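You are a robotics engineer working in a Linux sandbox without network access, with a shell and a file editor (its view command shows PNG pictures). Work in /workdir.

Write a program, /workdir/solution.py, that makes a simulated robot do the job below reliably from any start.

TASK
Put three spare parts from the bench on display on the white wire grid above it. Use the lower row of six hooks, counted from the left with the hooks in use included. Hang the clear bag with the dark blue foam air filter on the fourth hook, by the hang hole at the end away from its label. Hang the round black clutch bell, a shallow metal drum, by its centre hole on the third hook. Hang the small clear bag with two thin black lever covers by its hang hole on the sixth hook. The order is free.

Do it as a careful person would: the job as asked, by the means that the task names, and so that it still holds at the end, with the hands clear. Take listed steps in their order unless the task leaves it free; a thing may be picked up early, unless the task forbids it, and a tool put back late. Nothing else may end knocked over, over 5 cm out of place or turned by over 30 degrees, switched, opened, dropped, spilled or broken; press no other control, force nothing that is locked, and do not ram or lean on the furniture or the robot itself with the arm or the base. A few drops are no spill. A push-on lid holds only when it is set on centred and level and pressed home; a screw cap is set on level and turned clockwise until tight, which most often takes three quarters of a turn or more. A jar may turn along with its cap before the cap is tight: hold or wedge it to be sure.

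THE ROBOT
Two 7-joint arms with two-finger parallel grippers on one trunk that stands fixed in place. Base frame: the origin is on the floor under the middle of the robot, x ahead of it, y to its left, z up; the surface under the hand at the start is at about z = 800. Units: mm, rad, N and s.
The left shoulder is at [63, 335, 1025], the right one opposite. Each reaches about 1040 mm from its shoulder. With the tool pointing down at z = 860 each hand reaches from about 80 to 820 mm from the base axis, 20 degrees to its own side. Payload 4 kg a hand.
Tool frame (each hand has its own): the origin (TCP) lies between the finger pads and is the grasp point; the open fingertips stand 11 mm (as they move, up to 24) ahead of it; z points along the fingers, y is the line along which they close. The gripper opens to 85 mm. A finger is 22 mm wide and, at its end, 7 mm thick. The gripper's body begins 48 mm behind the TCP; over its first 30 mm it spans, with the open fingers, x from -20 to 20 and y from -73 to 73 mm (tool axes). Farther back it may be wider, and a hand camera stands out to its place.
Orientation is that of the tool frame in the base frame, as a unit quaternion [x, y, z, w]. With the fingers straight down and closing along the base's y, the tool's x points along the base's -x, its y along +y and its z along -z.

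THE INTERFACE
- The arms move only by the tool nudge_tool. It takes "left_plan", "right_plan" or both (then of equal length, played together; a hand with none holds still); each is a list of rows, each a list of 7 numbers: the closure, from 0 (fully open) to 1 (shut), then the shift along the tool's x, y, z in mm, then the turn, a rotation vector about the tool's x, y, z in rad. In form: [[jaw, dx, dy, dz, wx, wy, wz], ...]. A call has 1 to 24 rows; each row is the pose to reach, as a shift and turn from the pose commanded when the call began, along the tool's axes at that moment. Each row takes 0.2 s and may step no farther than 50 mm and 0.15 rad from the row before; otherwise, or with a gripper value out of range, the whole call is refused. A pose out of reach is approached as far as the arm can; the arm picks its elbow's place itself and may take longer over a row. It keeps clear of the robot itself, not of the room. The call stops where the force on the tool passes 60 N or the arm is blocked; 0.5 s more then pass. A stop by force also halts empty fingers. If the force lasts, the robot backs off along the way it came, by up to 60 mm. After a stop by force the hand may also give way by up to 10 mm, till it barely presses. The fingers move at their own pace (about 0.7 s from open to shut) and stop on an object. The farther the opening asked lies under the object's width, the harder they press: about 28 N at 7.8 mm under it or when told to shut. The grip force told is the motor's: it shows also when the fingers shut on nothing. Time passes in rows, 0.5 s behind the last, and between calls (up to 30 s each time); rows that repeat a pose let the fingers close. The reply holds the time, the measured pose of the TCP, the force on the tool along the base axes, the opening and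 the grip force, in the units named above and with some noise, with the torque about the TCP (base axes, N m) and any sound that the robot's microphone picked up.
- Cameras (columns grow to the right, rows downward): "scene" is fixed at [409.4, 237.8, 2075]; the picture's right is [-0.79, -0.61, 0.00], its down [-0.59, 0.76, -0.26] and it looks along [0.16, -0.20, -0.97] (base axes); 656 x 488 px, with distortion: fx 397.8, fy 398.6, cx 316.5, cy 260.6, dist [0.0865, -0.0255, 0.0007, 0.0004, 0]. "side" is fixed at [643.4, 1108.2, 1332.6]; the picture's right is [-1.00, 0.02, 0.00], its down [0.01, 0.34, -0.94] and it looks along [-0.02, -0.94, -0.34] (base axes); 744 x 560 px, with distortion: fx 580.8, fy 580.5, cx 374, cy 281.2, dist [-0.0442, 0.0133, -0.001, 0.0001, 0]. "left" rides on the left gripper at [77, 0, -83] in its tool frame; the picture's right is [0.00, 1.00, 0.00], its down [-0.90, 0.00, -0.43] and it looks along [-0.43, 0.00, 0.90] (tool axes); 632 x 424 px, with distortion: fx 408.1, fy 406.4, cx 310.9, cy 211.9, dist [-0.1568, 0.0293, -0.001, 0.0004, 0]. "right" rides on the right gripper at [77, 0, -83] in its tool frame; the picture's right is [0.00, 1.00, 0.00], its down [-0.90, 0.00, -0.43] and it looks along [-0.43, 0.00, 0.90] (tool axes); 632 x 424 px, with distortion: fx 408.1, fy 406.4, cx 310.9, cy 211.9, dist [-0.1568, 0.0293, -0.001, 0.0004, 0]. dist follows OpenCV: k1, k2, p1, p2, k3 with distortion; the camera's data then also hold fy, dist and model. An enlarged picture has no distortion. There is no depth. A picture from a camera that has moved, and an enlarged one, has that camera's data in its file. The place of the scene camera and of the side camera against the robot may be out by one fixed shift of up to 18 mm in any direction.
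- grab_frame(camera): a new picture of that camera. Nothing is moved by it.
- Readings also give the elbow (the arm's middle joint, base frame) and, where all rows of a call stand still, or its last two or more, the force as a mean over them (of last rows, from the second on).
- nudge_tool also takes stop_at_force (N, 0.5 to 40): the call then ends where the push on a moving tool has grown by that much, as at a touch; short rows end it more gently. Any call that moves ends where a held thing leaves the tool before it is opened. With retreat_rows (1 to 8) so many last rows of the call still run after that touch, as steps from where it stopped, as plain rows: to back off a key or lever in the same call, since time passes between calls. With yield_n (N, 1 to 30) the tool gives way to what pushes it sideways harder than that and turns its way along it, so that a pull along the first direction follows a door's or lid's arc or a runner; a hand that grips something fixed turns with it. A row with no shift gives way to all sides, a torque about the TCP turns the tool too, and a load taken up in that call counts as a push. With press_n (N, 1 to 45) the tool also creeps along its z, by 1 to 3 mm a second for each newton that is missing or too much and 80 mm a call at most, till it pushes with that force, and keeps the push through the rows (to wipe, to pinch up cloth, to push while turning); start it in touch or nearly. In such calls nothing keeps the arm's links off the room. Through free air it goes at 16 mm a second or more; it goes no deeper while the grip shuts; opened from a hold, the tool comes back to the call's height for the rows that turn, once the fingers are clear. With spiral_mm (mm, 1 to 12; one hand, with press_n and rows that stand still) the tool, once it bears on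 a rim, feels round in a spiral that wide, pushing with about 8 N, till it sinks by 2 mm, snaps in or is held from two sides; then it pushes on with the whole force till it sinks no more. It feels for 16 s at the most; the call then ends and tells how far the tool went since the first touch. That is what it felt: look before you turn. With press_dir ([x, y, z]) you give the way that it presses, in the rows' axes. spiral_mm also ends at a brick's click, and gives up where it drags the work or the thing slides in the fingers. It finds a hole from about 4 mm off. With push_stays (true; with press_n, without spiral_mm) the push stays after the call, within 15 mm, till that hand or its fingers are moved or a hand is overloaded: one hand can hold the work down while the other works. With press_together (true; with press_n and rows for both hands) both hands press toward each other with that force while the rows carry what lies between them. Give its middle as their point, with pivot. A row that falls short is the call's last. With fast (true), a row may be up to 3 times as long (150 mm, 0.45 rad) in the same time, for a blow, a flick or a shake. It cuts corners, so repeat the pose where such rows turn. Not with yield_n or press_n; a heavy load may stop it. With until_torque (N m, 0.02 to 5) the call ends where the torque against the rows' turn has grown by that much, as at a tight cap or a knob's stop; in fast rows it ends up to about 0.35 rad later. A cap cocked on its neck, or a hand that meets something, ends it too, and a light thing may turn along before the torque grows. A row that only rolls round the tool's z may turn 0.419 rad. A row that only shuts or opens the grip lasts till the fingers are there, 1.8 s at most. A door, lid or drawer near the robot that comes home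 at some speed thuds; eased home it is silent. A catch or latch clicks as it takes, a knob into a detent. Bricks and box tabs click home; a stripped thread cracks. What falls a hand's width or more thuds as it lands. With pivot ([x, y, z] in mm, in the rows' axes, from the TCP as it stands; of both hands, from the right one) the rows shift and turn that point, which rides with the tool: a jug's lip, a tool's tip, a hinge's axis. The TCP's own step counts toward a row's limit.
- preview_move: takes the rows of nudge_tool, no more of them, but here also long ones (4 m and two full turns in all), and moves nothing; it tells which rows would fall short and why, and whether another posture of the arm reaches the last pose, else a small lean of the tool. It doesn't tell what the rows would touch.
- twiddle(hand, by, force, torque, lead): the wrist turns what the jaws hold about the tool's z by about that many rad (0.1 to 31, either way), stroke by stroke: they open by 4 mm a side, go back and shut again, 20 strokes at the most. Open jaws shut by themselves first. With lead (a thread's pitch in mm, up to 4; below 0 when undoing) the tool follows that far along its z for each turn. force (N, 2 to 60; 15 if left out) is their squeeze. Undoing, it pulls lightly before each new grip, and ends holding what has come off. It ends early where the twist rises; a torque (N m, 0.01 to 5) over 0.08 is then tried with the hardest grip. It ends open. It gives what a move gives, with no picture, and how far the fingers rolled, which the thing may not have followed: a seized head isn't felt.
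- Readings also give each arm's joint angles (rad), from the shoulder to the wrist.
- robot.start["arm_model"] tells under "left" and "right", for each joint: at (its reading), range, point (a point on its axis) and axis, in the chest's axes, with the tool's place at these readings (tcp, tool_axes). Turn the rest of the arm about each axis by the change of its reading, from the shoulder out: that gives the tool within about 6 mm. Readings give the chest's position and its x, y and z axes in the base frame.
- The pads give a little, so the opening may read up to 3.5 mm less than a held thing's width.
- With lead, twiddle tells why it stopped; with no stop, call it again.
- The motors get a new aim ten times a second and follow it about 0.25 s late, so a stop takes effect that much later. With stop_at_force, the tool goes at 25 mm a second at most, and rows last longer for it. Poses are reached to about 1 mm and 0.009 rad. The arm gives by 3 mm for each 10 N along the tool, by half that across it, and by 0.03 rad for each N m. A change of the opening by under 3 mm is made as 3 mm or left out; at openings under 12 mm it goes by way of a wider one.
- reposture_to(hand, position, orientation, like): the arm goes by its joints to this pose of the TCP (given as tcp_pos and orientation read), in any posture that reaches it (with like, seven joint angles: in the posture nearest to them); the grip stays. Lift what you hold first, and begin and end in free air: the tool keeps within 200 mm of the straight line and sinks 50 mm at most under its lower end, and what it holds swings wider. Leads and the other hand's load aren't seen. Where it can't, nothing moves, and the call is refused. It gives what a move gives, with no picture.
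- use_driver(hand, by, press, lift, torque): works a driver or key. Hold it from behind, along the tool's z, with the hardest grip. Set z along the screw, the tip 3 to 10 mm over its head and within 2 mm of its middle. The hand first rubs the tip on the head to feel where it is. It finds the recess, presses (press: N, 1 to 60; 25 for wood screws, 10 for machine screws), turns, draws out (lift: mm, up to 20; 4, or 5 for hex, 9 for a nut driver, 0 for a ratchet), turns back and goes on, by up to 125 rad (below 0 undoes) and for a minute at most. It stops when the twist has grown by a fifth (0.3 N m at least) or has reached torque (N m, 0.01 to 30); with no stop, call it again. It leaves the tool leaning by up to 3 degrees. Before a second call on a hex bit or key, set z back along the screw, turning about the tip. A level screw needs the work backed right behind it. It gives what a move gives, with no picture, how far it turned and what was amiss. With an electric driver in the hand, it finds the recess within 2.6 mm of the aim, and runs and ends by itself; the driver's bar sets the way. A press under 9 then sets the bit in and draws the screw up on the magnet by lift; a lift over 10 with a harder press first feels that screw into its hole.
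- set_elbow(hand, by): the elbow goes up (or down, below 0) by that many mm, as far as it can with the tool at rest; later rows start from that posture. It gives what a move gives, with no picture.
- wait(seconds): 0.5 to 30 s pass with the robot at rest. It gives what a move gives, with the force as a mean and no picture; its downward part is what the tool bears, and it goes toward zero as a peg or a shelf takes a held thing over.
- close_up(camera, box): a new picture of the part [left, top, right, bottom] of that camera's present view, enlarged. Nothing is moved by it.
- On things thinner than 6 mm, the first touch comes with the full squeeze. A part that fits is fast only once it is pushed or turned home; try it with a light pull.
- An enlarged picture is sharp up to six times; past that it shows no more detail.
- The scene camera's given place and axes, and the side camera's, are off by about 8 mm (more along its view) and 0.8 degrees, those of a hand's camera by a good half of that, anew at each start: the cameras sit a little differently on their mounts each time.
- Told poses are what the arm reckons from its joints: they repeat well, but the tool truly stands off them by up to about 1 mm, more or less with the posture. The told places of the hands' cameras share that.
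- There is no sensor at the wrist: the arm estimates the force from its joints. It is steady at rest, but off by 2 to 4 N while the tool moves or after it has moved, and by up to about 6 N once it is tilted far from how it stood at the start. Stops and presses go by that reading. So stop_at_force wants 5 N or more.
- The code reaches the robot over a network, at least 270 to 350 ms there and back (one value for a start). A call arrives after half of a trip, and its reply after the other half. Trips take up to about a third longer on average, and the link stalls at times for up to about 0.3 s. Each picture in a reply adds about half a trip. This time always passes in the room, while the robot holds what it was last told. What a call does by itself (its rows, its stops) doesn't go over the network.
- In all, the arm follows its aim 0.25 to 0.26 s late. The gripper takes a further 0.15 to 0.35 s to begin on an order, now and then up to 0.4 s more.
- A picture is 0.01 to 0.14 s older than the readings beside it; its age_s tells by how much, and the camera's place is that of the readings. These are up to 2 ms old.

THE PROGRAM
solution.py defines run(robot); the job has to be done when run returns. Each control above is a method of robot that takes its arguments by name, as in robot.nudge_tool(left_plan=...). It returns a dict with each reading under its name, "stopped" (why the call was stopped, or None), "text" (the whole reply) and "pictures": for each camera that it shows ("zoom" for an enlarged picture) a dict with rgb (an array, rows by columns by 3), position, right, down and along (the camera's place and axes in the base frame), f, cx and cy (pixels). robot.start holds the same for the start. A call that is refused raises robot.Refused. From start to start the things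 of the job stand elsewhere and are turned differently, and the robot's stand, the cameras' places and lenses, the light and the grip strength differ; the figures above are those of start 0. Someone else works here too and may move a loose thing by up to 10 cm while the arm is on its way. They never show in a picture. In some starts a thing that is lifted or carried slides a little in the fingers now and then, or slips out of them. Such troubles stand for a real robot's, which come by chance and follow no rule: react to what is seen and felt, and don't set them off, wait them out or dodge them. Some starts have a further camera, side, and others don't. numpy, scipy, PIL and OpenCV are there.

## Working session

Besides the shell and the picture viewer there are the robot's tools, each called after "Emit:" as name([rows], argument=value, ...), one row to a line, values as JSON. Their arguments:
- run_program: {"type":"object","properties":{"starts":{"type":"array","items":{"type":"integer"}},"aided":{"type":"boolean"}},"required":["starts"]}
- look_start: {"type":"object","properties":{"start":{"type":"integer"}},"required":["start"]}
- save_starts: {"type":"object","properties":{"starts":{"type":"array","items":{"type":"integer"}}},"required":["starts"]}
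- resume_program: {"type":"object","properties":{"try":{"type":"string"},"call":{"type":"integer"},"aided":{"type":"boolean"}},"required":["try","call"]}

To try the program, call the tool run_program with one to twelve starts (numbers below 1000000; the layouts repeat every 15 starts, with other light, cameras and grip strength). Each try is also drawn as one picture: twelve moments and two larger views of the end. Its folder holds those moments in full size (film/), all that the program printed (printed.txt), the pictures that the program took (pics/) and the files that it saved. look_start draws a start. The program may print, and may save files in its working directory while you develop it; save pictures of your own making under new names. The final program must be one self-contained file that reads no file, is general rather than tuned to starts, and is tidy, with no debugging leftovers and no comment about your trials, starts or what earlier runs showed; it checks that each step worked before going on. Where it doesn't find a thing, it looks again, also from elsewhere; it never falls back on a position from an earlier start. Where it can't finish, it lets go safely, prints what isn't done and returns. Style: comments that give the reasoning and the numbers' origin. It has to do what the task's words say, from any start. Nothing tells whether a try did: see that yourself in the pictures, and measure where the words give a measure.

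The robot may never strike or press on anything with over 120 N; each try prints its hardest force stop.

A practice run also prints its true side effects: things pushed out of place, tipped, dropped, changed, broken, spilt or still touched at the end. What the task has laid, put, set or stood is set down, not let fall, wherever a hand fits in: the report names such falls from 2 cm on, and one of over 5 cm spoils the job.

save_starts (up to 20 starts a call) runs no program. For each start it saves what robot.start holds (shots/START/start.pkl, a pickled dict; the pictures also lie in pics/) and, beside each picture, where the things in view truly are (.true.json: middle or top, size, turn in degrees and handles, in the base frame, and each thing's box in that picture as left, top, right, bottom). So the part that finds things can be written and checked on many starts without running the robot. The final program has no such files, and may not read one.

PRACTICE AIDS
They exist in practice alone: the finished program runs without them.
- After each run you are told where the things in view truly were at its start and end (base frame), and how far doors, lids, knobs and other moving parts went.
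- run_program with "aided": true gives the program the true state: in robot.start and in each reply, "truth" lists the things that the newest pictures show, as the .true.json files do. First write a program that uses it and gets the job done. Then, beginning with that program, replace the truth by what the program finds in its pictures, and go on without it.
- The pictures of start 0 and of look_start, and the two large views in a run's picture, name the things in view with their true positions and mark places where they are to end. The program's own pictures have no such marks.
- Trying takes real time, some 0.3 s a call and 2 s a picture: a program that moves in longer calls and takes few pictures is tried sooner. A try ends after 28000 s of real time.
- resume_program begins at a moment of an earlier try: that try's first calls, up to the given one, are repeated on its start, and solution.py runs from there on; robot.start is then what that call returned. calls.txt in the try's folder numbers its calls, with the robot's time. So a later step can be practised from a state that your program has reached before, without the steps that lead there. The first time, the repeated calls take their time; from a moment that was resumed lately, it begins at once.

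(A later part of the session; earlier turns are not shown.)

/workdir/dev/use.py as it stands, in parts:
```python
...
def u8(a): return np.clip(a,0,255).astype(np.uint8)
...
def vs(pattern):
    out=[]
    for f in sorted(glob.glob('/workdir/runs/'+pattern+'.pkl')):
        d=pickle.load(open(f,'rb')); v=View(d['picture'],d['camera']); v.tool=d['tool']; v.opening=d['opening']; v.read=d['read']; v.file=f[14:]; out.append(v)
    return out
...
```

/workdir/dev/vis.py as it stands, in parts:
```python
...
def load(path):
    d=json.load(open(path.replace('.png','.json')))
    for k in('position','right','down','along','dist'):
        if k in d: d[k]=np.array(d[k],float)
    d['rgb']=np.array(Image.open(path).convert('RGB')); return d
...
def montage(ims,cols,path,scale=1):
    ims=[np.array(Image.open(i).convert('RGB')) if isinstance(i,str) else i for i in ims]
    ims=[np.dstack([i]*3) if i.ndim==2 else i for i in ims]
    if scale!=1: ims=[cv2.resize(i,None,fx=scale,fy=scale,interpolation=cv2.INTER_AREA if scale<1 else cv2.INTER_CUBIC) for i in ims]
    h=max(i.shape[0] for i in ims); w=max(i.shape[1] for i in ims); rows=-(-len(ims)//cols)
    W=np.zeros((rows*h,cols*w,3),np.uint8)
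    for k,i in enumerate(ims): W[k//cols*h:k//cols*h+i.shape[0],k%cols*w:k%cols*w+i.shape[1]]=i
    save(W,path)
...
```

```bash
cd /workdir && cat src/*.py
```

```text
"""Hang three spare parts from the bench on the lower hooks of the wire grid.

Everything is seen with the hand cameras. Each is first calibrated against its
own fingers. Parts and hooks are then found by fitting their known shapes to
the pictures, and a hole is led along the measured wire of its hook.

Units are mm and rad. A pose is a 4x4 matrix.
"""
import math

import cv2
import numpy as np
from scipy.ndimage import gaussian_filter1d, map_coordinates
from scipy.optimize import least_squares
from scipy.spatial.transform import Rotation

DEG = math.pi / 180
X, Y, Z = np.eye(3)
inv = np.linalg.inv


class Trouble(Exception):
    """A step did not work out."""


# ------------------------------------------------------------------ geometry

def pose(position=(0, 0, 0), axes=np.eye(3)):
    matrix = np.eye(4)
    matrix[:3, :3], matrix[:3, 3] = axes, position
    return matrix


def turn(rotvec):
    return Rotation.from_rotvec(rotvec).as_matrix()


def rotvec_of(matrix):
    return Rotation.from_matrix(matrix[:3, :3]).as_rotvec()


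def twist(six):
    """The pose for a shift and a rotation vector."""
    return pose(six[:3], turn(six[3:]))


def place(matrix, points):
    return np.asarray(points, float) @ matrix[:3, :3].T + matrix[:3, 3]


def unit(vectors):
    vectors = np.asarray(vectors, float)
    return vectors / np.linalg.norm(vectors, axis=-1, keepdims=True)


def wrap(angle):
    return (angle + math.pi) % (2 * math.pi) - math.pi


def attitude(heading, pitch=0.0):
    """Tool axes: fingers down and the camera toward `heading`, then raised toward it by `pitch`."""
    return turn(Z * heading) @ turn(-Y * pitch) @ np.diag([1.0, -1.0, -1.0])


def heading_of(matrix):
    return math.atan2(matrix[1, 0], matrix[0, 0])


def gap(a, b):
    """Distance and angle between two poses."""
    return np.linalg.norm(a[:3, 3] - b[:3, 3]), np.linalg.norm(rotvec_of(inv(a) @ b))


# ------------------------------------------------------------------ pictures

def told_pose(picture):
    axes = np.column_stack([picture[key] for key in ("right", "down", "along")])
    return pose(picture["position"], Rotation.from_matrix(axes).as_matrix())


class View:
    """A picture with its lens and the pose of its camera."""

    def __init__(self, picture, camera):
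        self.picture, self.camera = picture, camera
        self.rgb = np.asarray(picture["rgb"], np.float32)
        self.grey = self.rgb.mean(axis=2)
        self.focal = np.array([picture["f"], picture.get("fy", picture["f"])])
        self.middle = np.array([picture["cx"], picture["cy"]])
        self.dist = np.array(picture.get("dist", np.zeros(5)), float)
        self.size = np.array(self.grey.shape[::-1])

    @property
    def eye(self):
        return self.camera[:3, 3]

    def project(self, points):
        local = (np.asarray(points, float) - self.eye) @ self.camera[:3, :3]
        depth = np.maximum(local[..., 2], 1e-3)
        # The lens formula folds back far outside the picture, hence the clip.
        x, y = (np.clip(local[..., k] / depth, -1.5, 1.5) for k in (0, 1))
        k1, k2, p1, p2, k3 = self.dist
        r2 = x * x + y * y
        gain = 1 + r2 * (k1 + r2 * (k2 + r2 * k3))
        bent = (x * gain + 2 * p1 * x * y + p2 * (r2 + 2 * x * x),
                y * gain + 2 * p2 * x * y + p1 * (r2 + 2 * y * y))
        return np.stack(bent, axis=-1) * self.focal + self.middle

    def rays(self, pixels):
        flat = (np.asarray(pixels, float).reshape(-1, 1, 2) - self.middle) / self.focal
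        flat = cv2.undistortPointsIter(flat, np.eye(3), self.dist, None, None,
                                       (cv2.TERM_CRITERIA_COUNT, 20, 0)).reshape(-1, 2)
        return unit(np.column_stack([flat, np.ones(len(flat))])) @ self.camera[:3, :3].T

    def inside(self, pixels, margin=3):
        return ((pixels >= margin) & (pixels <= self.size - 1 - margin)).all(axis=-1)

    def flatten(self, plane, xs, ys):
        """The picture as laid onto a plane's x (rows) and y (columns), and where it is covered."""
        grid = np.stack(np.meshgrid(xs, ys, [0.0], indexing="ij"), axis=-1)[:, :, 0]
        pixels = self.project(place(plane, grid)).astype(np.float32)
        image = cv2.remap(self.rgb, pixels[..., 0], pixels[..., 1], cv2.INTER_LINEAR,
                          borderMode=cv2.BORDER_REPLICATE)
        return image, self.inside(pixels)


def sample(image, pixels):
    return map_coordinates(image, [pixels[..., 1], pixels[..., 0]], order=1, mode="nearest")


class Outline:
    """Points on the lines of a shape, each with the line's direction and its brighter side."""

    def __init__(self, points, along, bright):
        self.points, self.along, self.bright = (np.asarray(a, float) for a in (points, along, bright))

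    @classmethod
    def line(cls, start, end, bright, count):
        return cls(np.linspace(start, end, count), [unit(np.subtract(end, start))] * count,
                   [bright] * count)

    @classmethod
    def join(cls, parts):
        return cls(*(np.vstack([getattr(part, key) for part in parts])
                     for key in ("points", "along", "bright")))

    def only(self, keep):
        return Outline(self.points[keep], self.along[keep], self.bright[keep])

    def mirrored(self):
        flip = np.array([1, -1, 1])
        return Outline.join([self, Outline(self.points * flip, self.along * flip, self.bright * flip)])

    def seen(self, view, where):
        """Pixels, with the directions along the line and across it, for the shape at `where`."""
        pixels = view.project(place(where, self.points))
        along = unit(view.project(place(where, self.points + 0.1 * self.along)) - pixels + 1e-12)
        across = along[:, ::-1] * [1, -1]
        side = view.project(place(where, self.points + 0.1 * self.bright)) - pixels
        return pixels, along, across * np.where((side * across).sum(axis=1) < 0, -1, 1)[:, None]


def profiles(image, pixels, along, across, offsets, spread=1.5):
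    """Brightness across a line at each of its points, averaged a little along it."""
    spots = (pixels[:, None, None] + offsets[None, :, None, None] * across[:, None, None]
             + np.linspace(-spread, spread, 4)[None, None, :, None] * along[:, None, None])
    return sample(image, spots).mean(axis=2)


def peaks(response, offsets):
    """Place (between the samples) and height of each row's greatest value."""
    rows = np.arange(len(response))
    best = response[:, 1:-1].argmax(axis=1) + 1
    before, top, after = (response[rows, best + k] for k in (-1, 0, 1))
    shift = np.clip(0.5 * (before - after) / np.minimum(before - 2 * top + after, -1e-9), -1, 1)
    return offsets[best] + shift * (offsets[1] - offsets[0]), top


def find_steps(image, pixels, along, across, reach):
    """Offset of the sharpest step from dark to bright within `reach` pixels."""
    offsets = np.arange(-reach - 3, reach + 3.01, 0.25)
    slope = gaussian_filter1d(profiles(image, pixels, along, across, offsets), 3.5, axis=1, order=1)
    return peaks(slope[:, 12:-12], offsets[12:-12])[0]


# One open finger in the tool frame, measured in close pictures: the end and the far edge
# of its pad, its tip, the three borders of its light grey side and the back of its body.
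FINGERS = Outline.join([
    Outline.line((-6, 42.5, 11), (6, 42.5, 11), -Y, 12),
    Outline.line((-10.75, 42.45, -22), (-10.75, 42.5, 4), -Y, 20),
    Outline.line((9.5, 43.5, 9.76), (9.5, 48.5, 9.76), X, 6),
    Outline.line((11, 49.1, -24), (11, 49.1, -2), -Y, 16),
    Outline.line((11, 44.0, -24), (11, 44.0, 6), Y, 16),
    Outline.line((11, 45, -26.35), (11, 48.5, -26.35), Z, 5),
    Outline.line((7.5, 55.5, -23), (7.5, 55.5, -15), Y, 8),
]).mirrored()


def calibrate(picture, told_mount):
    """The camera's true pose on the tool, from the open fingers; also the share of their edges met."""
    view = View(picture, told_mount)
    pixels, _, across = FINGERS.seen(view, np.eye(4))
    shade = cv2.GaussianBlur(np.log(view.grey + 15), (0, 0), 1.2)
    # The camera sits within some 12 mm sideways and 24 mm along its view of the told place.
    shifts = np.stack(np.meshgrid(*[np.arange(-12, 12.1, 0.75)] * 2, np.arange(-24, 25, 2.0)), -1)
    shifts = shifts.reshape(-1, 3)
    spots = view.project(FINGERS.points[::2] - (shifts @ told_mount[:3, :3].T)[:, None])
    contrast = sample(shade, spots + 2.5 * across[::2]) - sample(shade, spots - 2.5 * across[::2])
    offset = np.r_[shifts[np.clip(contrast, -0.5, 0.5).mean(axis=1).argmax()], 0, 0, 0]
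    for reach in (5, 3, 2):
        view.camera = told_mount @ twist(offset)
        pixels, along, across = FINGERS.seen(view, np.eye(4))
        found = pixels + across * find_steps(view.grey, pixels, along, across, reach)[:, None]

        def misfit(six):
            view.camera = told_mount @ twist(six)
            error = ((view.project(FINGERS.points) - found) * across).sum(axis=1)
            return np.r_[error / 0.25, six / [8, 8, 12, 0.01, 0.01, 0.01]]

        fit = least_squares(misfit, offset, loss="cauchy", x_scale=[1, 1, 1, 0.01, 0.01, 0.01])
        offset = fit.x
    return told_mount @ twist(offset), np.mean(np.abs(fit.fun[:-6]) < 2.5)


# ------------------------------------------------------------------ fitting the parts

def silhouette(corners, eye, spacing=2.0):
    """The outline of a convex solid as it is seen from `eye`."""
    centre = corners.mean(axis=0)
    ahead = unit(centre - eye)
    right = unit(np.cross(ahead, np.eye(3)[np.abs(ahead).argmin()]))
    local = (corners - eye) @ np.column_stack([right, np.cross(ahead, right), ahead])
    flat = (1000 * local[:, :2] / local[:, 2:]).astype(np.float32)
    ring = corners[cv2.convexHull(flat, returnPoints=False).ravel()]
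    sides = np.roll(ring, -1, axis=0) - ring
    lengths = np.linalg.norm(sides, axis=1)
    ends = np.cumsum(lengths)
    marks = np.arange(spacing / 2, ends[-1], spacing)
    k = np.searchsorted(ends, marks)
    along = sides[k] / lengths[k, None]
    points = ring[k] + along * (marks - ends[k] + lengths[k])[:, None]
    outward = unit(np.cross(along, points - eye))
    return Outline(points, along, outward * np.sign(((points - centre) * outward).sum(axis=1))[:, None])


def circle(count):
    angles = np.linspace(0, 2 * math.pi, count, endpoint=False)
    return np.cos(angles), np.sin(angles)


def rounded_slab(middle, half_length, half_width, half_height, radius):
    cos, sin = circle(32)
    x = middle + np.sign(cos + sin * -1e-3) * (half_length - radius) + radius * cos
    y = np.sign(sin + cos * 1e-3) * (half_width - radius) + radius * sin
    return np.vstack([np.column_stack([x, y, np.full(32, z)]) for z in (-half_height, half_height)])


def rod(y, sections):
    """A solid of revolution along x, from (x, radius) pairs."""
    cos, sin = circle(48)
    return np.vstack([np.column_stack([np.full(48, x), y + r * cos, r * sin]) for x, r in sections])


def behind_fingers(view, points):
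    """Which points the fingers may hide: each is taken as a box a little larger than it is."""
    to_tool = inv(view.tool)
    eye, points = place(to_tool, view.eye), place(to_tool, points)
    path = eye + np.linspace(0.3, 0.99, 60)[:, None, None] * (points - eye)
    out = np.abs(path[..., 1]) - view.opening / 2
    tip = fingertip(view.opening)
    pad = (np.abs(path[..., 0]) < 12.5) & (out > -1.0) & (out < 15) & (path[..., 2] < tip + 1)
    link = (np.abs(path[..., 0]) < 21) & (out > -1.0) & (path[..., 2] < tip - 33)
    return (pad | link).any(axis=0)


def fingertip(opening):
    """How far the tips stand ahead of the TCP: they swing forward from 11 to 24 mm as they shut."""
    return 24 - 13 * (opening / 85) ** 2.5


def visible_outline(part, view, where):
    outline = part.outline(place(inv(where), view.eye))
    points = place(where, outline.points)
    return outline.only(view.inside(view.project(points), 6) & ~behind_fingers(view, points))


def shade_of(view):
    """Red and green alone set the blue foam off best; the logarithm evens out shadows."""
    return np.log(view.rgb[..., :2].mean(axis=2) + 25)


def best_shift(part, view, where, shifts):
    """Of the given twists of `where`, the one that puts most contrast across the part's outline."""
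    outline = visible_outline(part, view, where)
    if len(outline.points) < 12:
        return where
    across = outline.seen(view, where)[2]
    turned = np.einsum("kij,nj->kni", turn(shifts[:, 3:]), outline.points) + shifts[:, None, :3]
    spots = view.project(place(where, turned))
    shade = cv2.GaussianBlur(shade_of(view), (0, 0), 1.5)
    contrast = sample(shade, spots + 3.5 * across) - sample(shade, spots - 3.5 * across)
    return where @ twist(shifts[np.clip(contrast, -0.3, 0.4).mean(axis=1).argmax()])


def twists(**ranges):
    """All combinations of the given values of x, y, z, rx, ry and rz."""
    axes = [ranges.get(name, [0.0]) for name in ("x", "y", "z", "rx", "ry", "rz")]
    return np.stack(np.meshgrid(*axes, indexing="ij"), axis=-1).reshape(-1, 6)


def fit_part(part, views, guess, spread, reaches=(8, 5, 3, 2)):
    """Pull the part's outline onto the edges in the views.

    `spread` tells how far each of the six degrees of freedom may be from the guess.
    Returns the pose and the share of the outline that lies on an edge.
    """
    spread, offset = np.asarray(spread, float), np.zeros(6)
    for reach in reaches:
        where, matches = guess @ twist(offset), []
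        for view in views:
            outline = visible_outline(part, view, where)
            if len(outline.points) < 12:
                return guess, 0.0
            pixels, along, across = outline.seen(view, where)
            steps = find_steps(shade_of(view), pixels, along, across, reach)
            matches.append((view, outline.points, pixels + across * steps[:, None], across))

        def misfit(six):
            moved = guess @ twist(six)
            errors = [((view.project(place(moved, points)) - found) * across).sum(axis=1)
                      for view, points, found, across in matches]
            return np.concatenate(errors)

        def cost(six):
            # Cauchy's loss for the edges, since creases and glints in the film give false ones.
            error = misfit(six) / (0.25 * reach)
            return np.r_[np.sign(error) * np.sqrt(np.log1p(error ** 2)), six / spread]

        offset = least_squares(cost, offset, x_scale=[1, 1, 1, 0.01, 0.01, 0.01]).x
    return guess @ twist(offset), np.mean(np.abs(misfit(offset)) < 0.8)


# ------------------------------------------------------------------ the arms

class Arm:
    """One arm with its gripper and camera. Both arms share the newest readings."""

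    def __init__(self, robot, side, readings):
        self.robot, self.side, self.readings = robot, side, readings
        self.sign = 1 if side == "left" else -1
        self.shoulder = np.array([63.0, 335.0 * self.sign, 1025.0])
        self.closure = 0.0
        self.told_mount = inv(self.pose) @ told_pose(robot.start["pictures"][side])
        self.mount = self.told_mount

    @property
    def pose(self):
        axes = Rotation.from_quat(self.readings[self.side + "_orientation"]).as_matrix()
        return pose(self.readings[self.side + "_tcp_pos"], axes)

    @property
    def opening(self):
        return self.readings[self.side + "_width"]

    def view_of(self, picture):
        tool = told_pose(picture) @ inv(self.told_mount)
        view = View(picture, tool @ self.mount)
        view.tool, view.opening = tool, self.opening
        return view

    def look(self):
        return self.view_of(self.robot.grab_frame(camera=self.side)["pictures"][self.side])

    def look_closely(self, points, margin=25):
        """An enlarged picture round some points."""
        picture = self.robot.start["pictures"][self.side]
        view = View(picture, self.pose @ self.mount)
        pixels = view.project(points)
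        low, high = pixels.min(axis=0) - margin, pixels.max(axis=0) + margin
        half = min(np.max((high - low) / view.size), 1) * view.size / 2
        middle = np.clip((low + high) / 2, half, view.size - half)
        box = [int(round(value)) for value in (*(middle - half), *(middle + half))]
        return self.view_of(self.robot.close_up(camera=self.side, box=box)["pictures"]["zoom"])

    def play(self, poses, **options):
        """Go through the poses, one a row. Returns why the arm stopped short, or None."""
        # 20 rows of at most 0.14 rad stay under half a turn, where a rotation vector is unique.
        for first in range(0, len(poses), 20):
            steps = [inv(self.pose) @ target for target in poses[first:first + 20]]
            rows = [[self.closure, *step[:3, 3].tolist(), *rotvec_of(step).tolist()] for step in steps]
            reply = self.robot.nudge_tool(**{self.side + "_plan": rows}, **options)
            self.readings.update(reply)
            if reply["stopped"]:
                return reply["stopped"]
        return None

    def line(self, target, step=35.0, start=None):
        """Poses along the straight way to the target."""
        start = self.pose if start is None else start
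        distance, angle = gap(start, target)
        count = max(1, math.ceil(distance / step), math.ceil(angle / min(0.12, step / 150)))
        spin = rotvec_of(inv(start) @ target)
        return [pose(start[:3, 3] + (target[:3, 3] - start[:3, 3]) * share,
                     start[:3, :3] @ turn(spin * share)) for share in np.arange(1, count + 1) / count]

    def move(self, target, step=35.0, **options):
        return self.play(self.line(target, step), **options)

    def settle(self, target, within=0.3, tries=4):
        """Correct the millimetre by which a move may miss."""
        for _ in range(tries):
            distance, angle = gap(self.pose, target)
            if distance < within and angle < 0.004:
                break
            self.move(target)

    def grip(self, opening):
        self.closure = float(np.clip(1 - opening / 85, 0, 1))
        self.play([self.pose] * 2)

    def bearing(self, target):
        """Direction from the shoulder to the wrist, which lies 310 mm behind the TCP."""
        wrist = place(target, [0, 0, -310]) - self.shoulder
        return math.atan2(wrist[1], wrist[0])

    def reposture(self, target, like):
        reply = self.robot.reposture_to(
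            hand=self.side, position=target[:3, 3].tolist(), like=[float(q) for q in like],
            orientation=Rotation.from_matrix(target[:3, :3]).as_quat().tolist())
        self.readings.update(reply)
        return reply["stopped"]

    def over_bench(self, target):
        """Go to a pose with the fingers down, elbow up and the last joint taking the heading."""
        bearing = self.bearing(target)
        roll = np.clip(wrap(heading_of(target) - bearing), -2.9, 2.9)
        return self.reposture(target, [-self.sign * bearing, 0.5, 0, 1.5, 0, 1.1, -self.sign * roll])

    def before_grid(self, target):
        """Go to a pose that faces the wall with the elbow swung out, so that the wrist stays bent."""
        return self.reposture(target, [-self.sign * self.bearing(target) - 0.6, 0.7, -1.0, 1.7, 1.9, 0.9, -1.4])
```

```bash
cd /workdir && cat dev/dbg.py dev/exp1.py dev/use.py dev/vis.py
```

```text
# ---- development only
import pickle, builtins
_n=[0]; _log=open('log.txt','w')
np.set_printoptions(linewidth=200,suppress=True,precision=2)
def log(*a): print(*a,file=_log,flush=True)
def keep(v,name,arm=None):
    _n[0]+=1
    pickle.dump(dict(picture=v.picture,camera=v.camera,tool=v.tool,opening=v.opening,read={k:x for k,x in arm.readings.items() if k not in('pictures','text')} if arm else None),open(f'v{_n[0]:03d}_{name}.pkl','wb'))
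    return v
def tr(r,name): return [x for x in r['truth'] if x['name'].startswith(name)][0]
def tpose(t): return pose(t['centre'],turn(Z*(t['yaw']+90)*DEG))
_play=Arm.play
def play(self,poses,**o):
    r=_play(self,poses,**o); d=inv(poses[-1])@self.pose
    log('  play',self.side,'t',self.readings['t'],len(poses),poses[-1][:3,3],'err',self.pose[:3,3]-poses[-1][:3,3],rotvec_of(d)/DEG,r and r[:70],'F',self.readings[self.side+'_ft_force'],'w',self.opening,'q',np.array(self.readings[self.side+'_joint angles']))
    return r
Arm.play=play
_rep=Arm.reposture
def rep(self,t,like):
    r=_rep(self,t,like); log('  repo',self.side,'t',self.readings['t'],t[:3,3],'err',self.pose[:3,3]-t[:3,3],r,'like',np.array(like),'q',np.array(self.readings[self.side+'_joint angles']),'elbow',self.readings[self.side+'_elbow'])
    return r
Arm.reposture=rep
def run(robot):
    rd=dict(robot.start); L=Arm(robot,'left',rd); R=Arm(robot,'right',rd)
    for a in(L,R): a.mount,q=calibrate(robot.start['pictures'][a.side],a.told_mount)
    T={k:tpose(tr(robot.start,k)) for k in('air','lever','clutch')}
    H={k:np.array(tr(robot.start,n)['top'])+[-48.5,0,-1.8] for k,n in(('clutch','third'),('air','fourth'),('lever','sixth'))}
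    park=lambda a: a.over_bench(pose([380,a.sign*480,1100],attitude(0)))
    park(R)
    for a,k,gx,hole,op,sq in((L,'air',40,[58,0,12],85,60),(L,'clutch',0,[0,0,20],42,0),(R,'lever',0,[58,0,21],60,0)):
        A=attitude(0,65*DEG); tip=H[k]+[-10,0,9]
        at=lambda p: pose(tip-A@np.array(p,float),A)
        stage=at([hole[0],0,200]); a.before_grid(stage)
        for p in([50,55,50],[50,-55,50],[55,0,45],[10,0,60]):
            a.move(at(p)); keep(a.look(),k+'_hook',a); keep(a.look_closely([tip,H[k],H[k]+[45,0,0]]),k+'_hookz',a)
        t=at([55,0,40]); a.move(t); a.settle(t,.15)
        for i in range(1,5): a.move(at([55,0,40-2*i]))
        a.move(stage)
        G=T[k]@pose([gx,0,0],attitude(0)) if k!='clutch' else pose(T[k][:3,3],attitude(0))
        up=lambda z: pose([*G[:2,3],z],G[:3,:3])
        a.over_bench(up(1050)); a.move(up(880)); a.grip(op); keep(a.look(),k+'_over',a)
        a.move(up(845)); a.settle(up(845))
        a.move(up(815),step=10,stop_at_force=6) if k!='clutch' else a.move(up(822),step=10,stop_at_force=6)
        z=a.pose[2,3]
        if k!='air': a.move(up(z+(4 if k=='lever' else 3)))
        keep(a.look(),k+'_down',a); a.grip(sq); keep(a.look(),k+'_held',a)
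        a.move(up(860),step=15); keep(a.look(),k+'_held',a)
        a.move(up(1050)); keep(a.look(),k+'_held',a)
        rd.update(robot.wait(seconds=10)); keep(a.look(),k+'_held',a)
        a.before_grid(stage); keep(a.look(),k+'_held',a)
        a.move(at([hole[0],0,hole[2]+40])); keep(a.look(),k+'_held',a); keep(a.look_closely(place(a.pose,[[hole[0]+12,-25,hole[2]],[hole[0]-20,25,hole[2]]])),k+'_heldz',a)
        a.move(stage); a.over_bench(up(1050)); keep(a.look(),k+'_held',a)
        a.move(up(z+15)); a.move(up(z),step=10,stop_at_force=6); a.grip(op); a.move(up(1050)); a.grip(85)
        if k=='clutch': park(L)
import glob, os, sys, time
exec(''.join(open(f).read() for f in sorted(glob.glob('/workdir/src/[1-4]*.py'))))
sys.path.insert(0,"/workdir/dev")
from vis import load, pk, montage, save, stretch
import pickle, json
np.set_printoptions(linewidth=200,suppress=True,precision=2)
def toolpose(r,h): return pose(r[h+'_tcp_pos'],Rotation.from_quat(r[h+'_orientation']).as_matrix())
NOM=pose([76.6,0,-83.1],Rotation.from_matrix(np.array([[0,1,0],[-.9037,0,-.4282],[-.4282,0,.9037]]).T).as_matrix())
_c={}
def mount(run,h):
    if (run,h) not in _c:
        ps=[p for p in pk(f'{run}/x*.pkl') if 'dist' in p and np.linalg.norm(p['position']-p['read'][h+'_tcp_pos'])<135 and p['rgb'].shape[0]==424]
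        ms=np.array([inv(toolpose(p['read'],h))@told_pose(p) for p in ps])
        told=pose(np.median(ms[:,:3,3],0),Rotation.from_matrix(ms[:,:3,:3]).mean().as_matrix())
        _c[run,h]=told,calibrate(load(f'{run}/pics/000_{h}.png'),told)[0]
    return _c[run,h]
def views(run,name,h):
    out=[]; told,true=mount(run,h)
    for p in pk(f'{run}/x*_{name}.pkl'):
        v=View(p,told_pose(p)@inv(told)@true); v.tool=told_pose(p)@inv(told); v.read=p['read']; v.opening=p['read'][h+'_width']; out.append(v)
    return out
def u8(a): return np.clip(a,0,255).astype(np.uint8)
def tpose(t): return pose(t['centre'],turn(Z*(t['yaw']+90)*DEG))
def tr(r,name): return [x for x in r['truth'] if x['name'].startswith(name)][0]
def dots(v,pts,S=2,col=(255,0,0),im=None,r=1):
    if im is None: im=cv2.resize(u8(v.rgb),None,fx=S,fy=S,interpolation=cv2.INTER_CUBIC)
    for u in np.reshape(pts,(-1,2)): cv2.circle(im,tuple(int(k) for k in (u+.5)*S),r,col,-1)
    return im
def vs(pattern):
    out=[]
    for f in sorted(glob.glob('/workdir/runs/'+pattern+'.pkl')):
        d=pickle.load(open(f,'rb')); v=View(d['picture'],d['camera']); v.tool=d['tool']; v.opening=d['opening']; v.read=d['read']; v.file=f[14:]; out.append(v)
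    return out
def in_tool(v):
    w=View(v.picture,inv(v.tool)@v.camera); w.tool=np.eye(4); w.opening=v.opening; w.file=v.file; w.read=v.read; return w
import numpy as np, cv2, pickle, json, glob
from PIL import Image
def load(path):
    d=json.load(open(path.replace('.png','.json')))
    for k in('position','right','down','along','dist'):
        if k in d: d[k]=np.array(d[k],float)
    d['rgb']=np.array(Image.open(path).convert('RGB')); return d
def proj(p,P):
    P=np.asarray(P,float)-p['position']
    z=P@p['along']; x=P@p['right']/z; y=P@p['down']/z
    if 'dist' in p:
        k1,k2,p1,p2,k3=p['dist']; r=x*x+y*y; g=1+k1*r+k2*r*r+k3*r**3
        x,y=x*g+2*p1*x*y+p2*(r+2*x*x),y*g+p1*(r+2*y*y)+2*p2*x*y
    return np.stack([p['cx']+p['f']*x,p['cy']+p.get('fy',p['f'])*y],-1)
def ray(p,uv):
    K=np.array([[p['f'],0,p['cx']],[0,p.get('fy',p['f']),p['cy']],[0,0,1]])
    n=cv2.undistortPointsIter(np.array(uv,float).reshape(-1,1,2),K,np.array(p.get('dist',np.zeros(5))),None,None,(3,30,1e-9)).reshape(-1,2)
    d=n[:,:1]*p['right']+n[:,1:]*p['down']+p['along']
    return (d/np.linalg.norm(d,axis=1,keepdims=True)).reshape(np.shape(uv)[:-1]+(3,))
def rect(p,c,u,v,w,h,s):
    gx,gy=np.meshgrid((np.arange(w*s)+.5)/s-w/2,(np.arange(h*s)+.5)/s-h/2)
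    uv=proj(p,np.array(c)+gx[...,None]*np.array(u)+gy[...,None]*np.array(v)).astype(np.float32)
    return cv2.remap(p['rgb'],uv[...,0],uv[...,1],cv2.INTER_CUBIC)
def save(a,path): Image.fromarray(a).save(path)
def montage(ims,cols,path,scale=1):
    ims=[np.array(Image.open(i).convert('RGB')) if isinstance(i,str) else i for i in ims]
    ims=[np.dstack([i]*3) if i.ndim==2 else i for i in ims]
    if scale!=1: ims=[cv2.resize(i,None,fx=scale,fy=scale,interpolation=cv2.INTER_AREA if scale<1 else cv2.INTER_CUBIC) for i in ims]
    h=max(i.shape[0] for i in ims); w=max(i.shape[1] for i in ims); rows=-(-len(ims)//cols)
    W=np.zeros((rows*h,cols*w,3),np.uint8)
    for k,i in enumerate(ims): W[k//cols*h:k//cols*h+i.shape[0],k%cols*w:k%cols*w+i.shape[1]]=i
    save(W,path)
def stretch(a,lo=1,hi=99):
    a=a.astype(float); l,h=np.percentile(a,[lo,hi],axis=(0,1)); return np.clip((a-l)/(h-l+1e-6)*255,0,255).astype(np.uint8)
def pk(pattern):
    out=[]
    for f in sorted(glob.glob(pattern)):
        r=pickle.load(open(f,'rb')); p=list(r['pictures'].values())[0]; p['read']=r; p['file']=f; out.append(p)
    return out
```

```bash
cd /workdir && grep -v "None F\|repo" runs/007_start6/log.txt | cut -c1-200; awk '{print}' runs/007_start6/log.txt | grep -n "w [0-7]" | awk '{print $2,$3,$4,$5}' >/dev/null; grep -o "play [a-z]* t [0-9.]*\|w [0-9.]* " runs/007_start6/log.txt | paste - - | awk '{printf "%s:%s ", $4,$6}'; ls runs/007_start0; cat > /tmp/a.py <<'E'
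exec(open('/workdir/dev/use.py').read())
for r in ('0','6'):
    V=vs(f'007_start{r}/v*_air_[odh][voe]*')
    print([v.file for v in V])
    montage([u8(v.rgb) for v in V],3,f'/workdir/pics/air{r}.png',0.75)
E
python3 /tmp/a.py
```

```text
  play left t 99.8 2 [663.  260.  814.3] err [-0.9  0.4  5.2] [ 0.34 -0.46 -0.  ] stopped in row 2 (left hand): the force on the tool changed by as much F [-0.4, -0.6, 0.1] w 60.4 q [ 0.18  0.92  0.13
  play left t 152.1 3 [486.  42. 822.] err [-0.4 -0.4  2.9] [-0.11 -0.11  0.  ] stopped in row 3 (left hand): the force on the tool changed by as much F [-1.3, 0.0, 0.5] w 42.4 q [ 0.59  0.72  0.    1
  play left t 192.9 2 [486.   42.  824.9] err [-0.6  0.2  2.6] [ 0.34 -0.    0.46] stopped in row 2 (left hand): the force on the tool changed by as much F [0.1, -0.8, -1.8] w 21.2 q [ 0.6   0.72  0.0
  play right t 255.5 4 [ 421. -134.  815.] err [-0.5  0.5 12.4] [-0.12 -0.23 -0.22] stopped in row 4 (right hand): the force on the tool changed by as muc F [-1.2, 0.9, 1.5] w 60.4 q [ 0.38  0.55 -0.1
  play right t 308.9 2 [ 421.  -134.   827.4] err [ 0.2 -0.1  4.1] [ 0.11 -0.23 -0.45] stopped in row 2 (right hand): the force on the tool changed by as muc F [0.2, 0.6, 0.1] w 40.0 q [ 0.36  0.55 -0
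22.3:85.2 25.2:85.2 27.5:85.2 29.9:85.2 32.0:85.2 33.1:85.2 34.4:85.2 35.5:85.2 36.5:85.2 37.6:85.2 38.7:85.2 39.7:85.2 40.8:85.2 42.6:85.2 50.3:85.2 51.6:85.2 53.3:85.2 54.3:85.2 55.3:85.2 56.4:85.2 57.4:85.2 59.4:85.2 61.9:60.8 63.9:60.4 66.4:60.4 86.6:60.4 89.6:60.4 98.0:60.4 99.8:2 left:101.7 left:103.9 left:105.2 left:112.8 left:115.5 left:118.5 left:121.4 left:123.7 left:124.8 left:125.9 left:126.9 left:128.0 left:129.0 left:130.4 left:131.5 left:132.5 left:134.6 left:142.1 left:143.9 left:145.7 left:146.9 left:147.9 left:149.0 left:150.0 left:152.1 42.4: 153.1:42.4 155.2:21.2 157.2:21.2 159.7:21.2 179.4:21.2 182.9:21.2 191.2:21.2 192.9:2 left:194.5 left:196.9 left:198.8 right:211.6 right:214.2 right:216.4 right:218.7 right:221.0 right:222.2 right:223.2 right:224.2 right:225.2 right:226.2 right:227.4 right:228.5 right:229.5 right:231.5 right:245.8 right:247.7 right:249.3 right:250.4 right:251.4 right:252.5 right:253.5 right:255.5 60.4: 256.7:60.4 259.1:40.0 261.0:40.0 263.5:40.0 289.8:40.0 292.4:40.0 307.2:40.0 308.9:2 right:310.6 right:313.1 right:314.9 : calls.txt
film
film.png
log.txt
pics
printed.txt
solution.py
v001_air_hook.pkl
v002_air_hookz.pkl
v003_air_hook.pkl
v004_air_hookz.pkl
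v005_air_hook.pkl
v006_air_hookz.pkl
v007_air_hook.pkl
v008_air_hookz.pkl
v009_air_over.pkl
v010_air_down.pkl
v011_air_held.pkl
v012_air_held.pkl
v013_air_held.pkl
v014_air_held.pkl
v015_air_held.pkl
v016_air_held.pkl
v017_air_heldz.pkl
v018_air_held.pkl
v019_clutch_hook.pkl
v020_clutch_hookz.pkl
v021_clutch_hook.pkl
v022_clutch_hookz.pkl
v023_clutch_hook.pkl
v024_clutch_hookz.pkl
v025_clutch_hook.pkl
v026_clutch_hookz.pkl
v027_clutch_over.pkl
v028_clutch_down.pkl
v029_clutch_held.pkl
v030_clutch_held.pkl
v031_clutch_held.pkl
v032_clutch_held.pkl
v033_clutch_held.pkl
v034_clutch_held.pkl
v035_clutch_heldz.pkl
v036_clutch_held.pkl
v037_lever_hook.pkl
v038_lever_hookz.pkl
v039_lever_hook.pkl
v040_lever_hookz.pkl
v041_lever_hook.pkl
v042_lever_hookz.pkl
v043_lever_hook.pkl
v044_lever_hookz.pkl
v045_lever_over.pkl
v046_lever_down.pkl
v047_lever_held.pkl
v048_lever_held.pkl
v049_lever_held.pkl
v050_lever_held.pkl
v051_lever_held.pkl
v052_lever_held.pkl
v053_lever_heldz.pkl
v054_lever_held.pkl
['007_start0/v001_air_hook.pkl', '007_start0/v002_air_hookz.pkl', '007_start0/v003_air_hook.pkl', '007_start0/v004_air_hookz.pkl', '007_start0/v005_air_hook.pkl', '007_start0/v006_air_hookz.pkl', '007_start0/v007_air_hook.pkl', '007_start0/v008_air_hookz.pkl', '007_start0/v009_air_over.pkl', '007_start0/v010_air_down.pkl', '007_start0/v011_air_held.pkl', '007_start0/v012_air_held.pkl', '007_start0/v013_air_held.pkl', '007_start0/v014_air_held.pkl', '007_start0/v015_air_held.pkl', '007_start0/v016_air_held.pkl', '007_start0/v017_air_heldz.pkl', '007_start0/v018_air_held.pkl']
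['007_start6/v001_air_hook.pkl', '007_start6/v002_air_hookz.pkl', '007_start6/v003_air_hook.pkl', '007_start6/v004_air_hookz.pkl', '007_start6/v005_air_hook.pkl', '007_start6/v006_air_hookz.pkl', '007_start6/v007_air_hook.pkl', '007_start6/v008_air_hookz.pkl', '007_start6/v009_air_over.pkl', '007_start6/v010_air_down.pkl', '007_start6/v011_air_held.pkl', '007_start6/v012_air_held.pkl', '007_start6/v013_air_held.pkl', '007_start6/v014_air_held.pkl', '007_start6/v015_air_held.pkl', '007_start6/v016_air_held.pkl', '007_start6/v017_air_heldz.pkl', '007_start6/v018_air_held.pkl']
```

View /workdir/pics/air0.png

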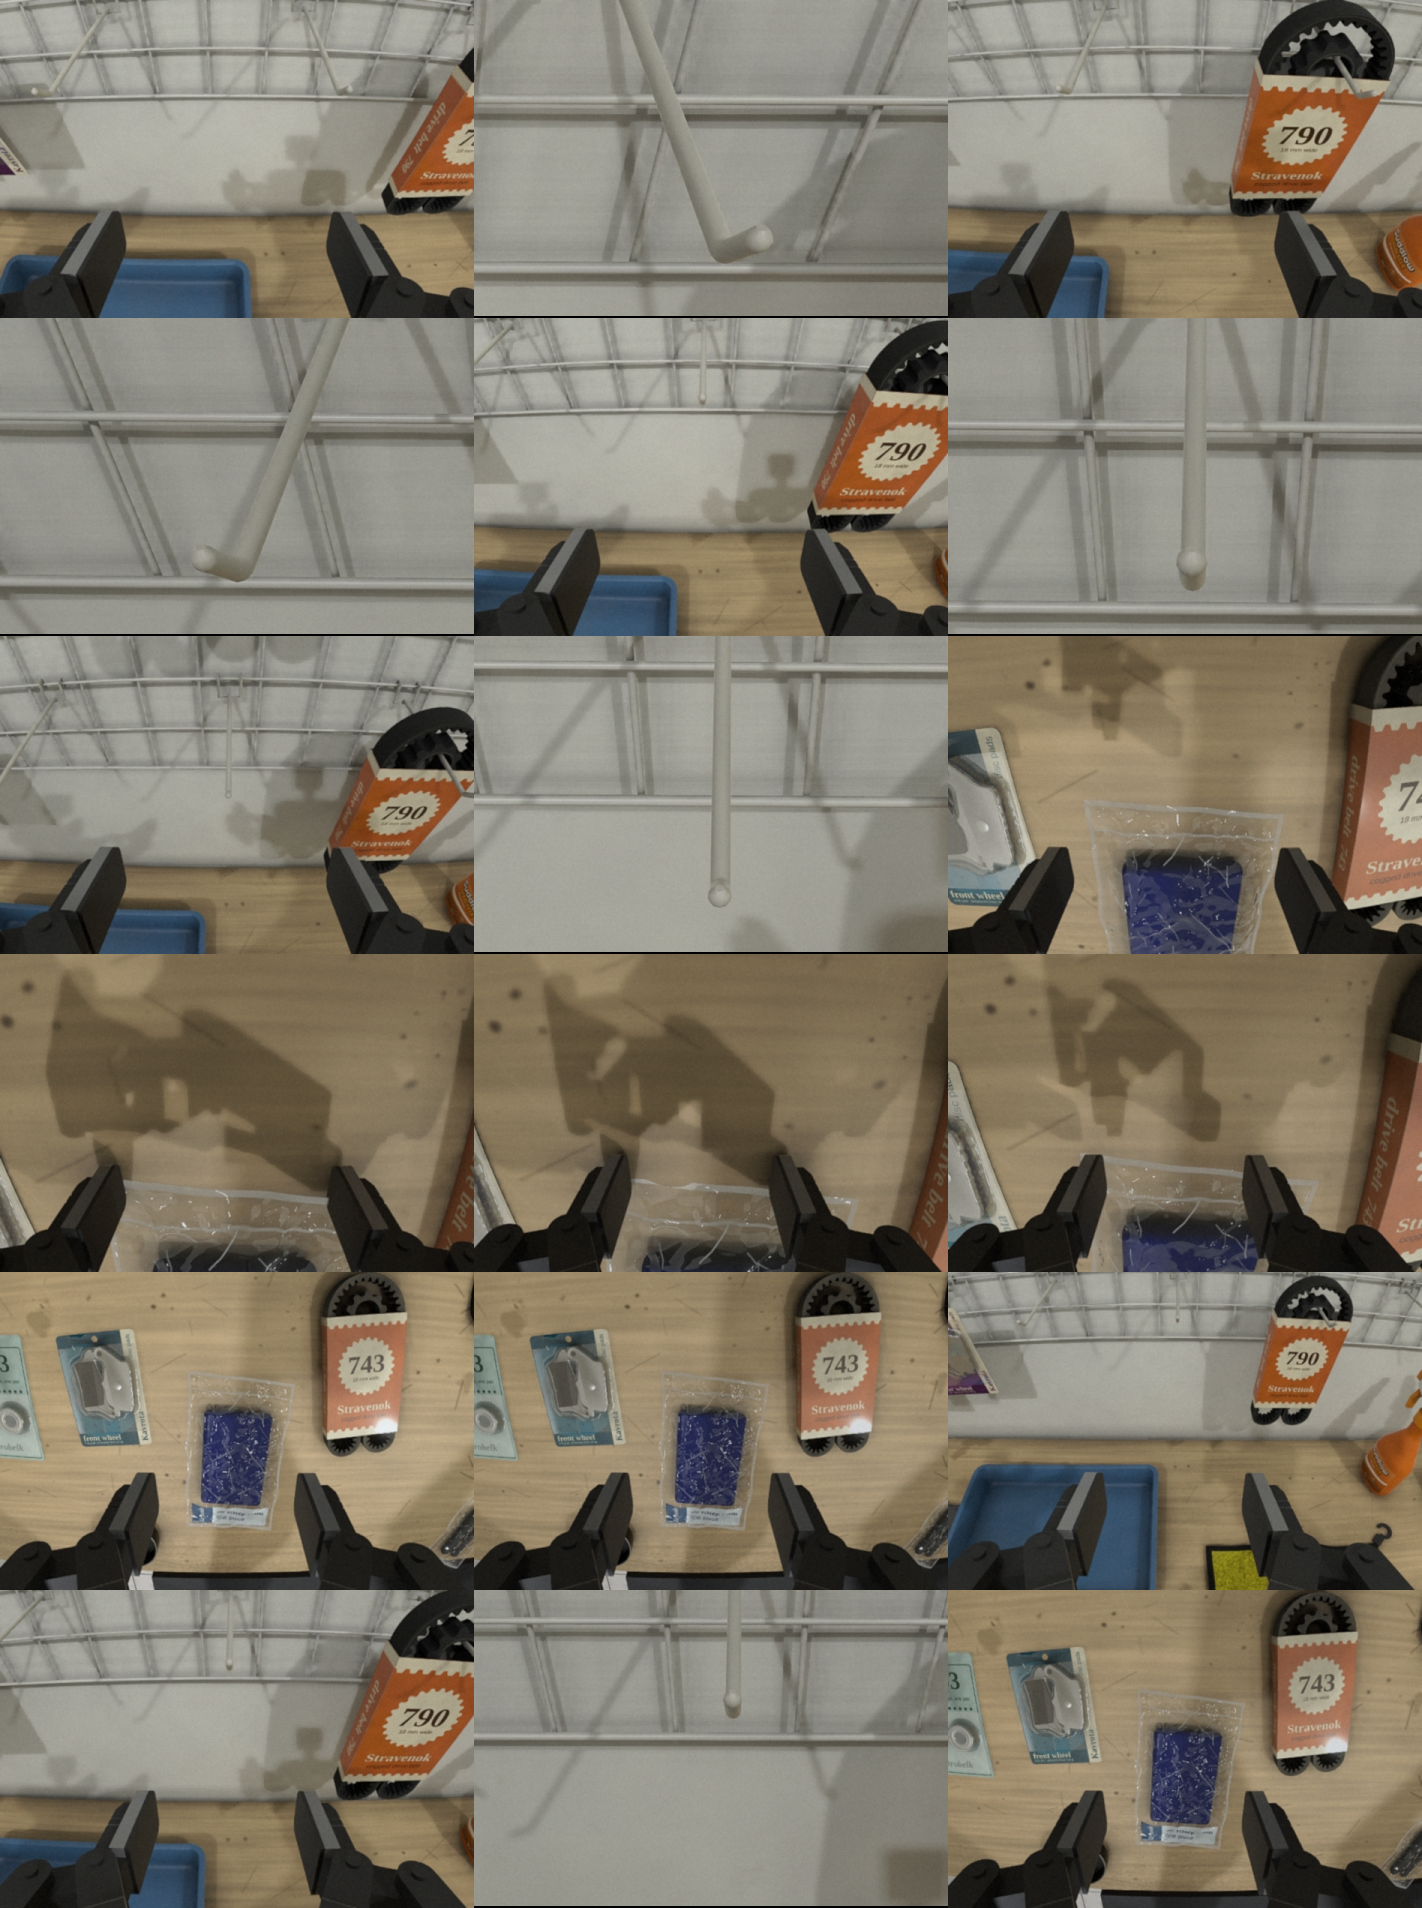

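```bash
cd /workdir && cat > /tmp/a.py <<'E'
exec(open('/workdir/dev/use.py').read())
for r in ('0','6'):
    s=pickle.load(open(f'shots/{r}/start.pkl','rb'))
    t=json.load(open(glob.glob(f'shots/{r}/pics/*scene*.true.json')[0]))
    print(r,[ (x['name'][:8],x['centre'],x['yaw']) for x in (t if isinstance(t,list) else t['things']) if x['name'][:3] in('air','lev','clu')])
    for v in vs(f'007_start{r}/v*'):
        if 'hookz' in v.file: continue
        tt=v.read.get('truth',[])
        print(v.file[11:-4],v.read['t'],[(x['name'][:5],x.get('centre'),x.get('yaw'),x.get('tilt')) for x in tt if x['name'][:3] in('air','lev','clu')])
E
python3 /tmp/a.py 2>&1 | cut -c1-200 | awk 'NR<=3 || NR%4==0' | head -30; cat runs/007_start0/printed.txt | tail; head -5 runs/007_start0/calls.txt
```

```text
0 [('air filt', [546.0, 310.0, 808.0], -90.0), ('clutch b', [331.0, 458.0, 812.0], 50.0), ('lever co', [322.0, -79.0, 808.0], -111.0)]
v001_air_hook 22.9 [('air f', [546.0, 310.0, 808.0], -90.0, 0), ('clutc', [331.0, 458.0, 812.0], 50.0, 0), ('lever', [322.0, -79.0, 808.0], -111.0, 0)]
v003_air_hook 25.4 [('air f', [546.0, 310.0, 808.0], -90.0, 0), ('clutc', [331.0, 458.0, 812.0], 50.0, 0), ('lever', [322.0, -79.0, 808.0], -111.0, 0)]
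v005_air_hook 27.7 [('air f', [546.0, 310.0, 808.0], -90.0, 0), ('clutc', [331.0, 458.0, 812.0], 50.0, 0), ('lever', [322.0, -79.0, 808.0], -111.0, 0)]
v011_air_held 57.9 [('air f', [473.0, 305.0, 821.0], -94.0, 11), ('clutc', [331.0, 458.0, 812.0], 50.0, 0), ('lever', [322.0, -79.0, 808.0], -111.0, 0)]
v015_air_held 79.8 [('air f', [467.0, 304.0, 808.0], -94.0, 0), ('clutc', [331.0, 458.0, 812.0], 50.0, 0), ('lever', [322.0, -79.0, 808.0], -111.0, 0)]
v019_clutch_hook 109.2 [('air f', [470.0, 300.0, 808.0], -92.0, 0), ('clutc', [331.0, 458.0, 812.0], 50.0, 0), ('lever', [322.0, -79.0, 808.0], -111.0, 0)]
v027_clutch_over 138.4 [('air f', [470.0, 300.0, 808.0], -92.0, 0), ('clutc', [331.0, 458.0, 812.0], 50.0, 0), ('lever', [322.0, -79.0, 808.0], -111.0, 0)]
v031_clutch_held 153.7 [('air f', [470.0, 300.0, 808.0], -92.0, 0), ('clutc', [331.0, 458.0, 1035.0], 49.0, 0), ('lever', [322.0, -79.0, 808.0], -111.0, 0)]
v035_clutch_heldz 175.5 [('air f', [470.0, 300.0, 808.0], -92.0, 0), ('clutc', [885.0, 224.0, 1152.0], 67.0, 65), ('lever', [322.0, -79.0, 808.0], -111.0, 0)]
v041_lever_hook 211.0 [('air f', [470.0, 300.0, 808.0], -92.0, 0), ('clutc', [326.0, 458.0, 812.0], 45.0, 0), ('lever', [322.0, -79.0, 808.0], -111.0, 0)]
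v047_lever_held 246.5 [('air f', [470.0, 300.0, 808.0], -92.0, 0), ('clutc', [326.0, 458.0, 812.0], 45.0, 0), ('lever', [321.0, -80.0, 808.0], -111.0, 0)]
v051_lever_held 268.7 [('air f', [470.0, 300.0, 808.0], -92.0, 0), ('clutc', [326.0, 458.0, 812.0], 45.0, 0), ('lever', [318.0, -99.0, 808.0], -98.0, 0)]
6 [('air filt', [623.0, 260.0, 808.0], -90.0), ('clutch b', [486.0, 42.0, 812.0], -166.0), ('lever co', [421.0, -134.0, 808.0], 86.0)]
v007_air_hook 29.9 [('air f', [623.0, 260.0, 808.0], -90.0, 0), ('clutc', [486.0, 42.0, 812.0], -166.0, 0), ('lever', [421.0, -134.0, 808.0], 86.0, 0)]
v012_air_held 63.9 [('air f', [542.0, 290.0, 808.0], -96.0, 0), ('clutc', [486.0, 42.0, 812.0], -166.0, 0), ('lever', [421.0, -134.0, 808.0], 86.0, 0)]
v016_air_held 86.6 [('air f', [542.0, 290.0, 808.0], -96.0, 0), ('clutc', [486.0, 42.0, 812.0], -166.0, 0), ('lever', [421.0, -134.0, 808.0], 86.0, 0)]
v021_clutch_hook 115.5 [('air f', [542.0, 287.0, 808.0], -88.0, 0), ('clutc', [486.0, 42.0, 812.0], -166.0, 0), ('lever', [421.0, -134.0, 808.0], 86.0, 0)]
v028_clutch_down 153.1 [('air f', [542.0, 287.0, 808.0], -88.0, 0), ('clutc', [486.0, 42.0, 812.0], -166.0, 0), ('lever', [421.0, -134.0, 808.0], 86.0, 0)]
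v032_clutch_held 171.0 [('air f', [542.0, 287.0, 808.0], -88.0, 0), ('clutc', [487.0, 43.0, 1034.0], -166.0, 0), ('lever', [421.0, -134.0, 808.0], 86.0, 0)]
v036_clutch_held 188.4 [('air f', [542.0, 287.0, 808.0], -88.0, 0), ('clutc', [486.0, 41.0, 1035.0], -165.0, 0), ('lever', [421.0, -134.0, 808.0], 86.0, 0)]
v043_lever_hook 218.7 [('air f', [542.0, 287.0, 808.0], -88.0, 0), ('clutc', [486.0, 42.0, 812.0], -166.0, 0), ('lever', [421.0, -134.0, 808.0], 86.0, 0)]
v048_lever_held 261.0 [('air f', [542.0, 287.0, 808.0], -88.0, 0), ('clutc', [486.0, 42.0, 812.0], -166.0, 0), ('lever', [421.0, -135.0, 837.0], 86.0, 0)]
v052_lever_held 289.8 [('air f', [542.0, 287.0, 808.0], -88.0, 0), ('clutc', [486.0, 42.0, 812.0], -166.0, 0), ('lever', [913.0, -276.0, 1100.0], -90.0, 65)]
1 7.8 s reposture_to
2 21.1 s reposture_to
3 22.9 s nudge_tool
4 23.2 s grab_frame
5 23.7 s close_up
```

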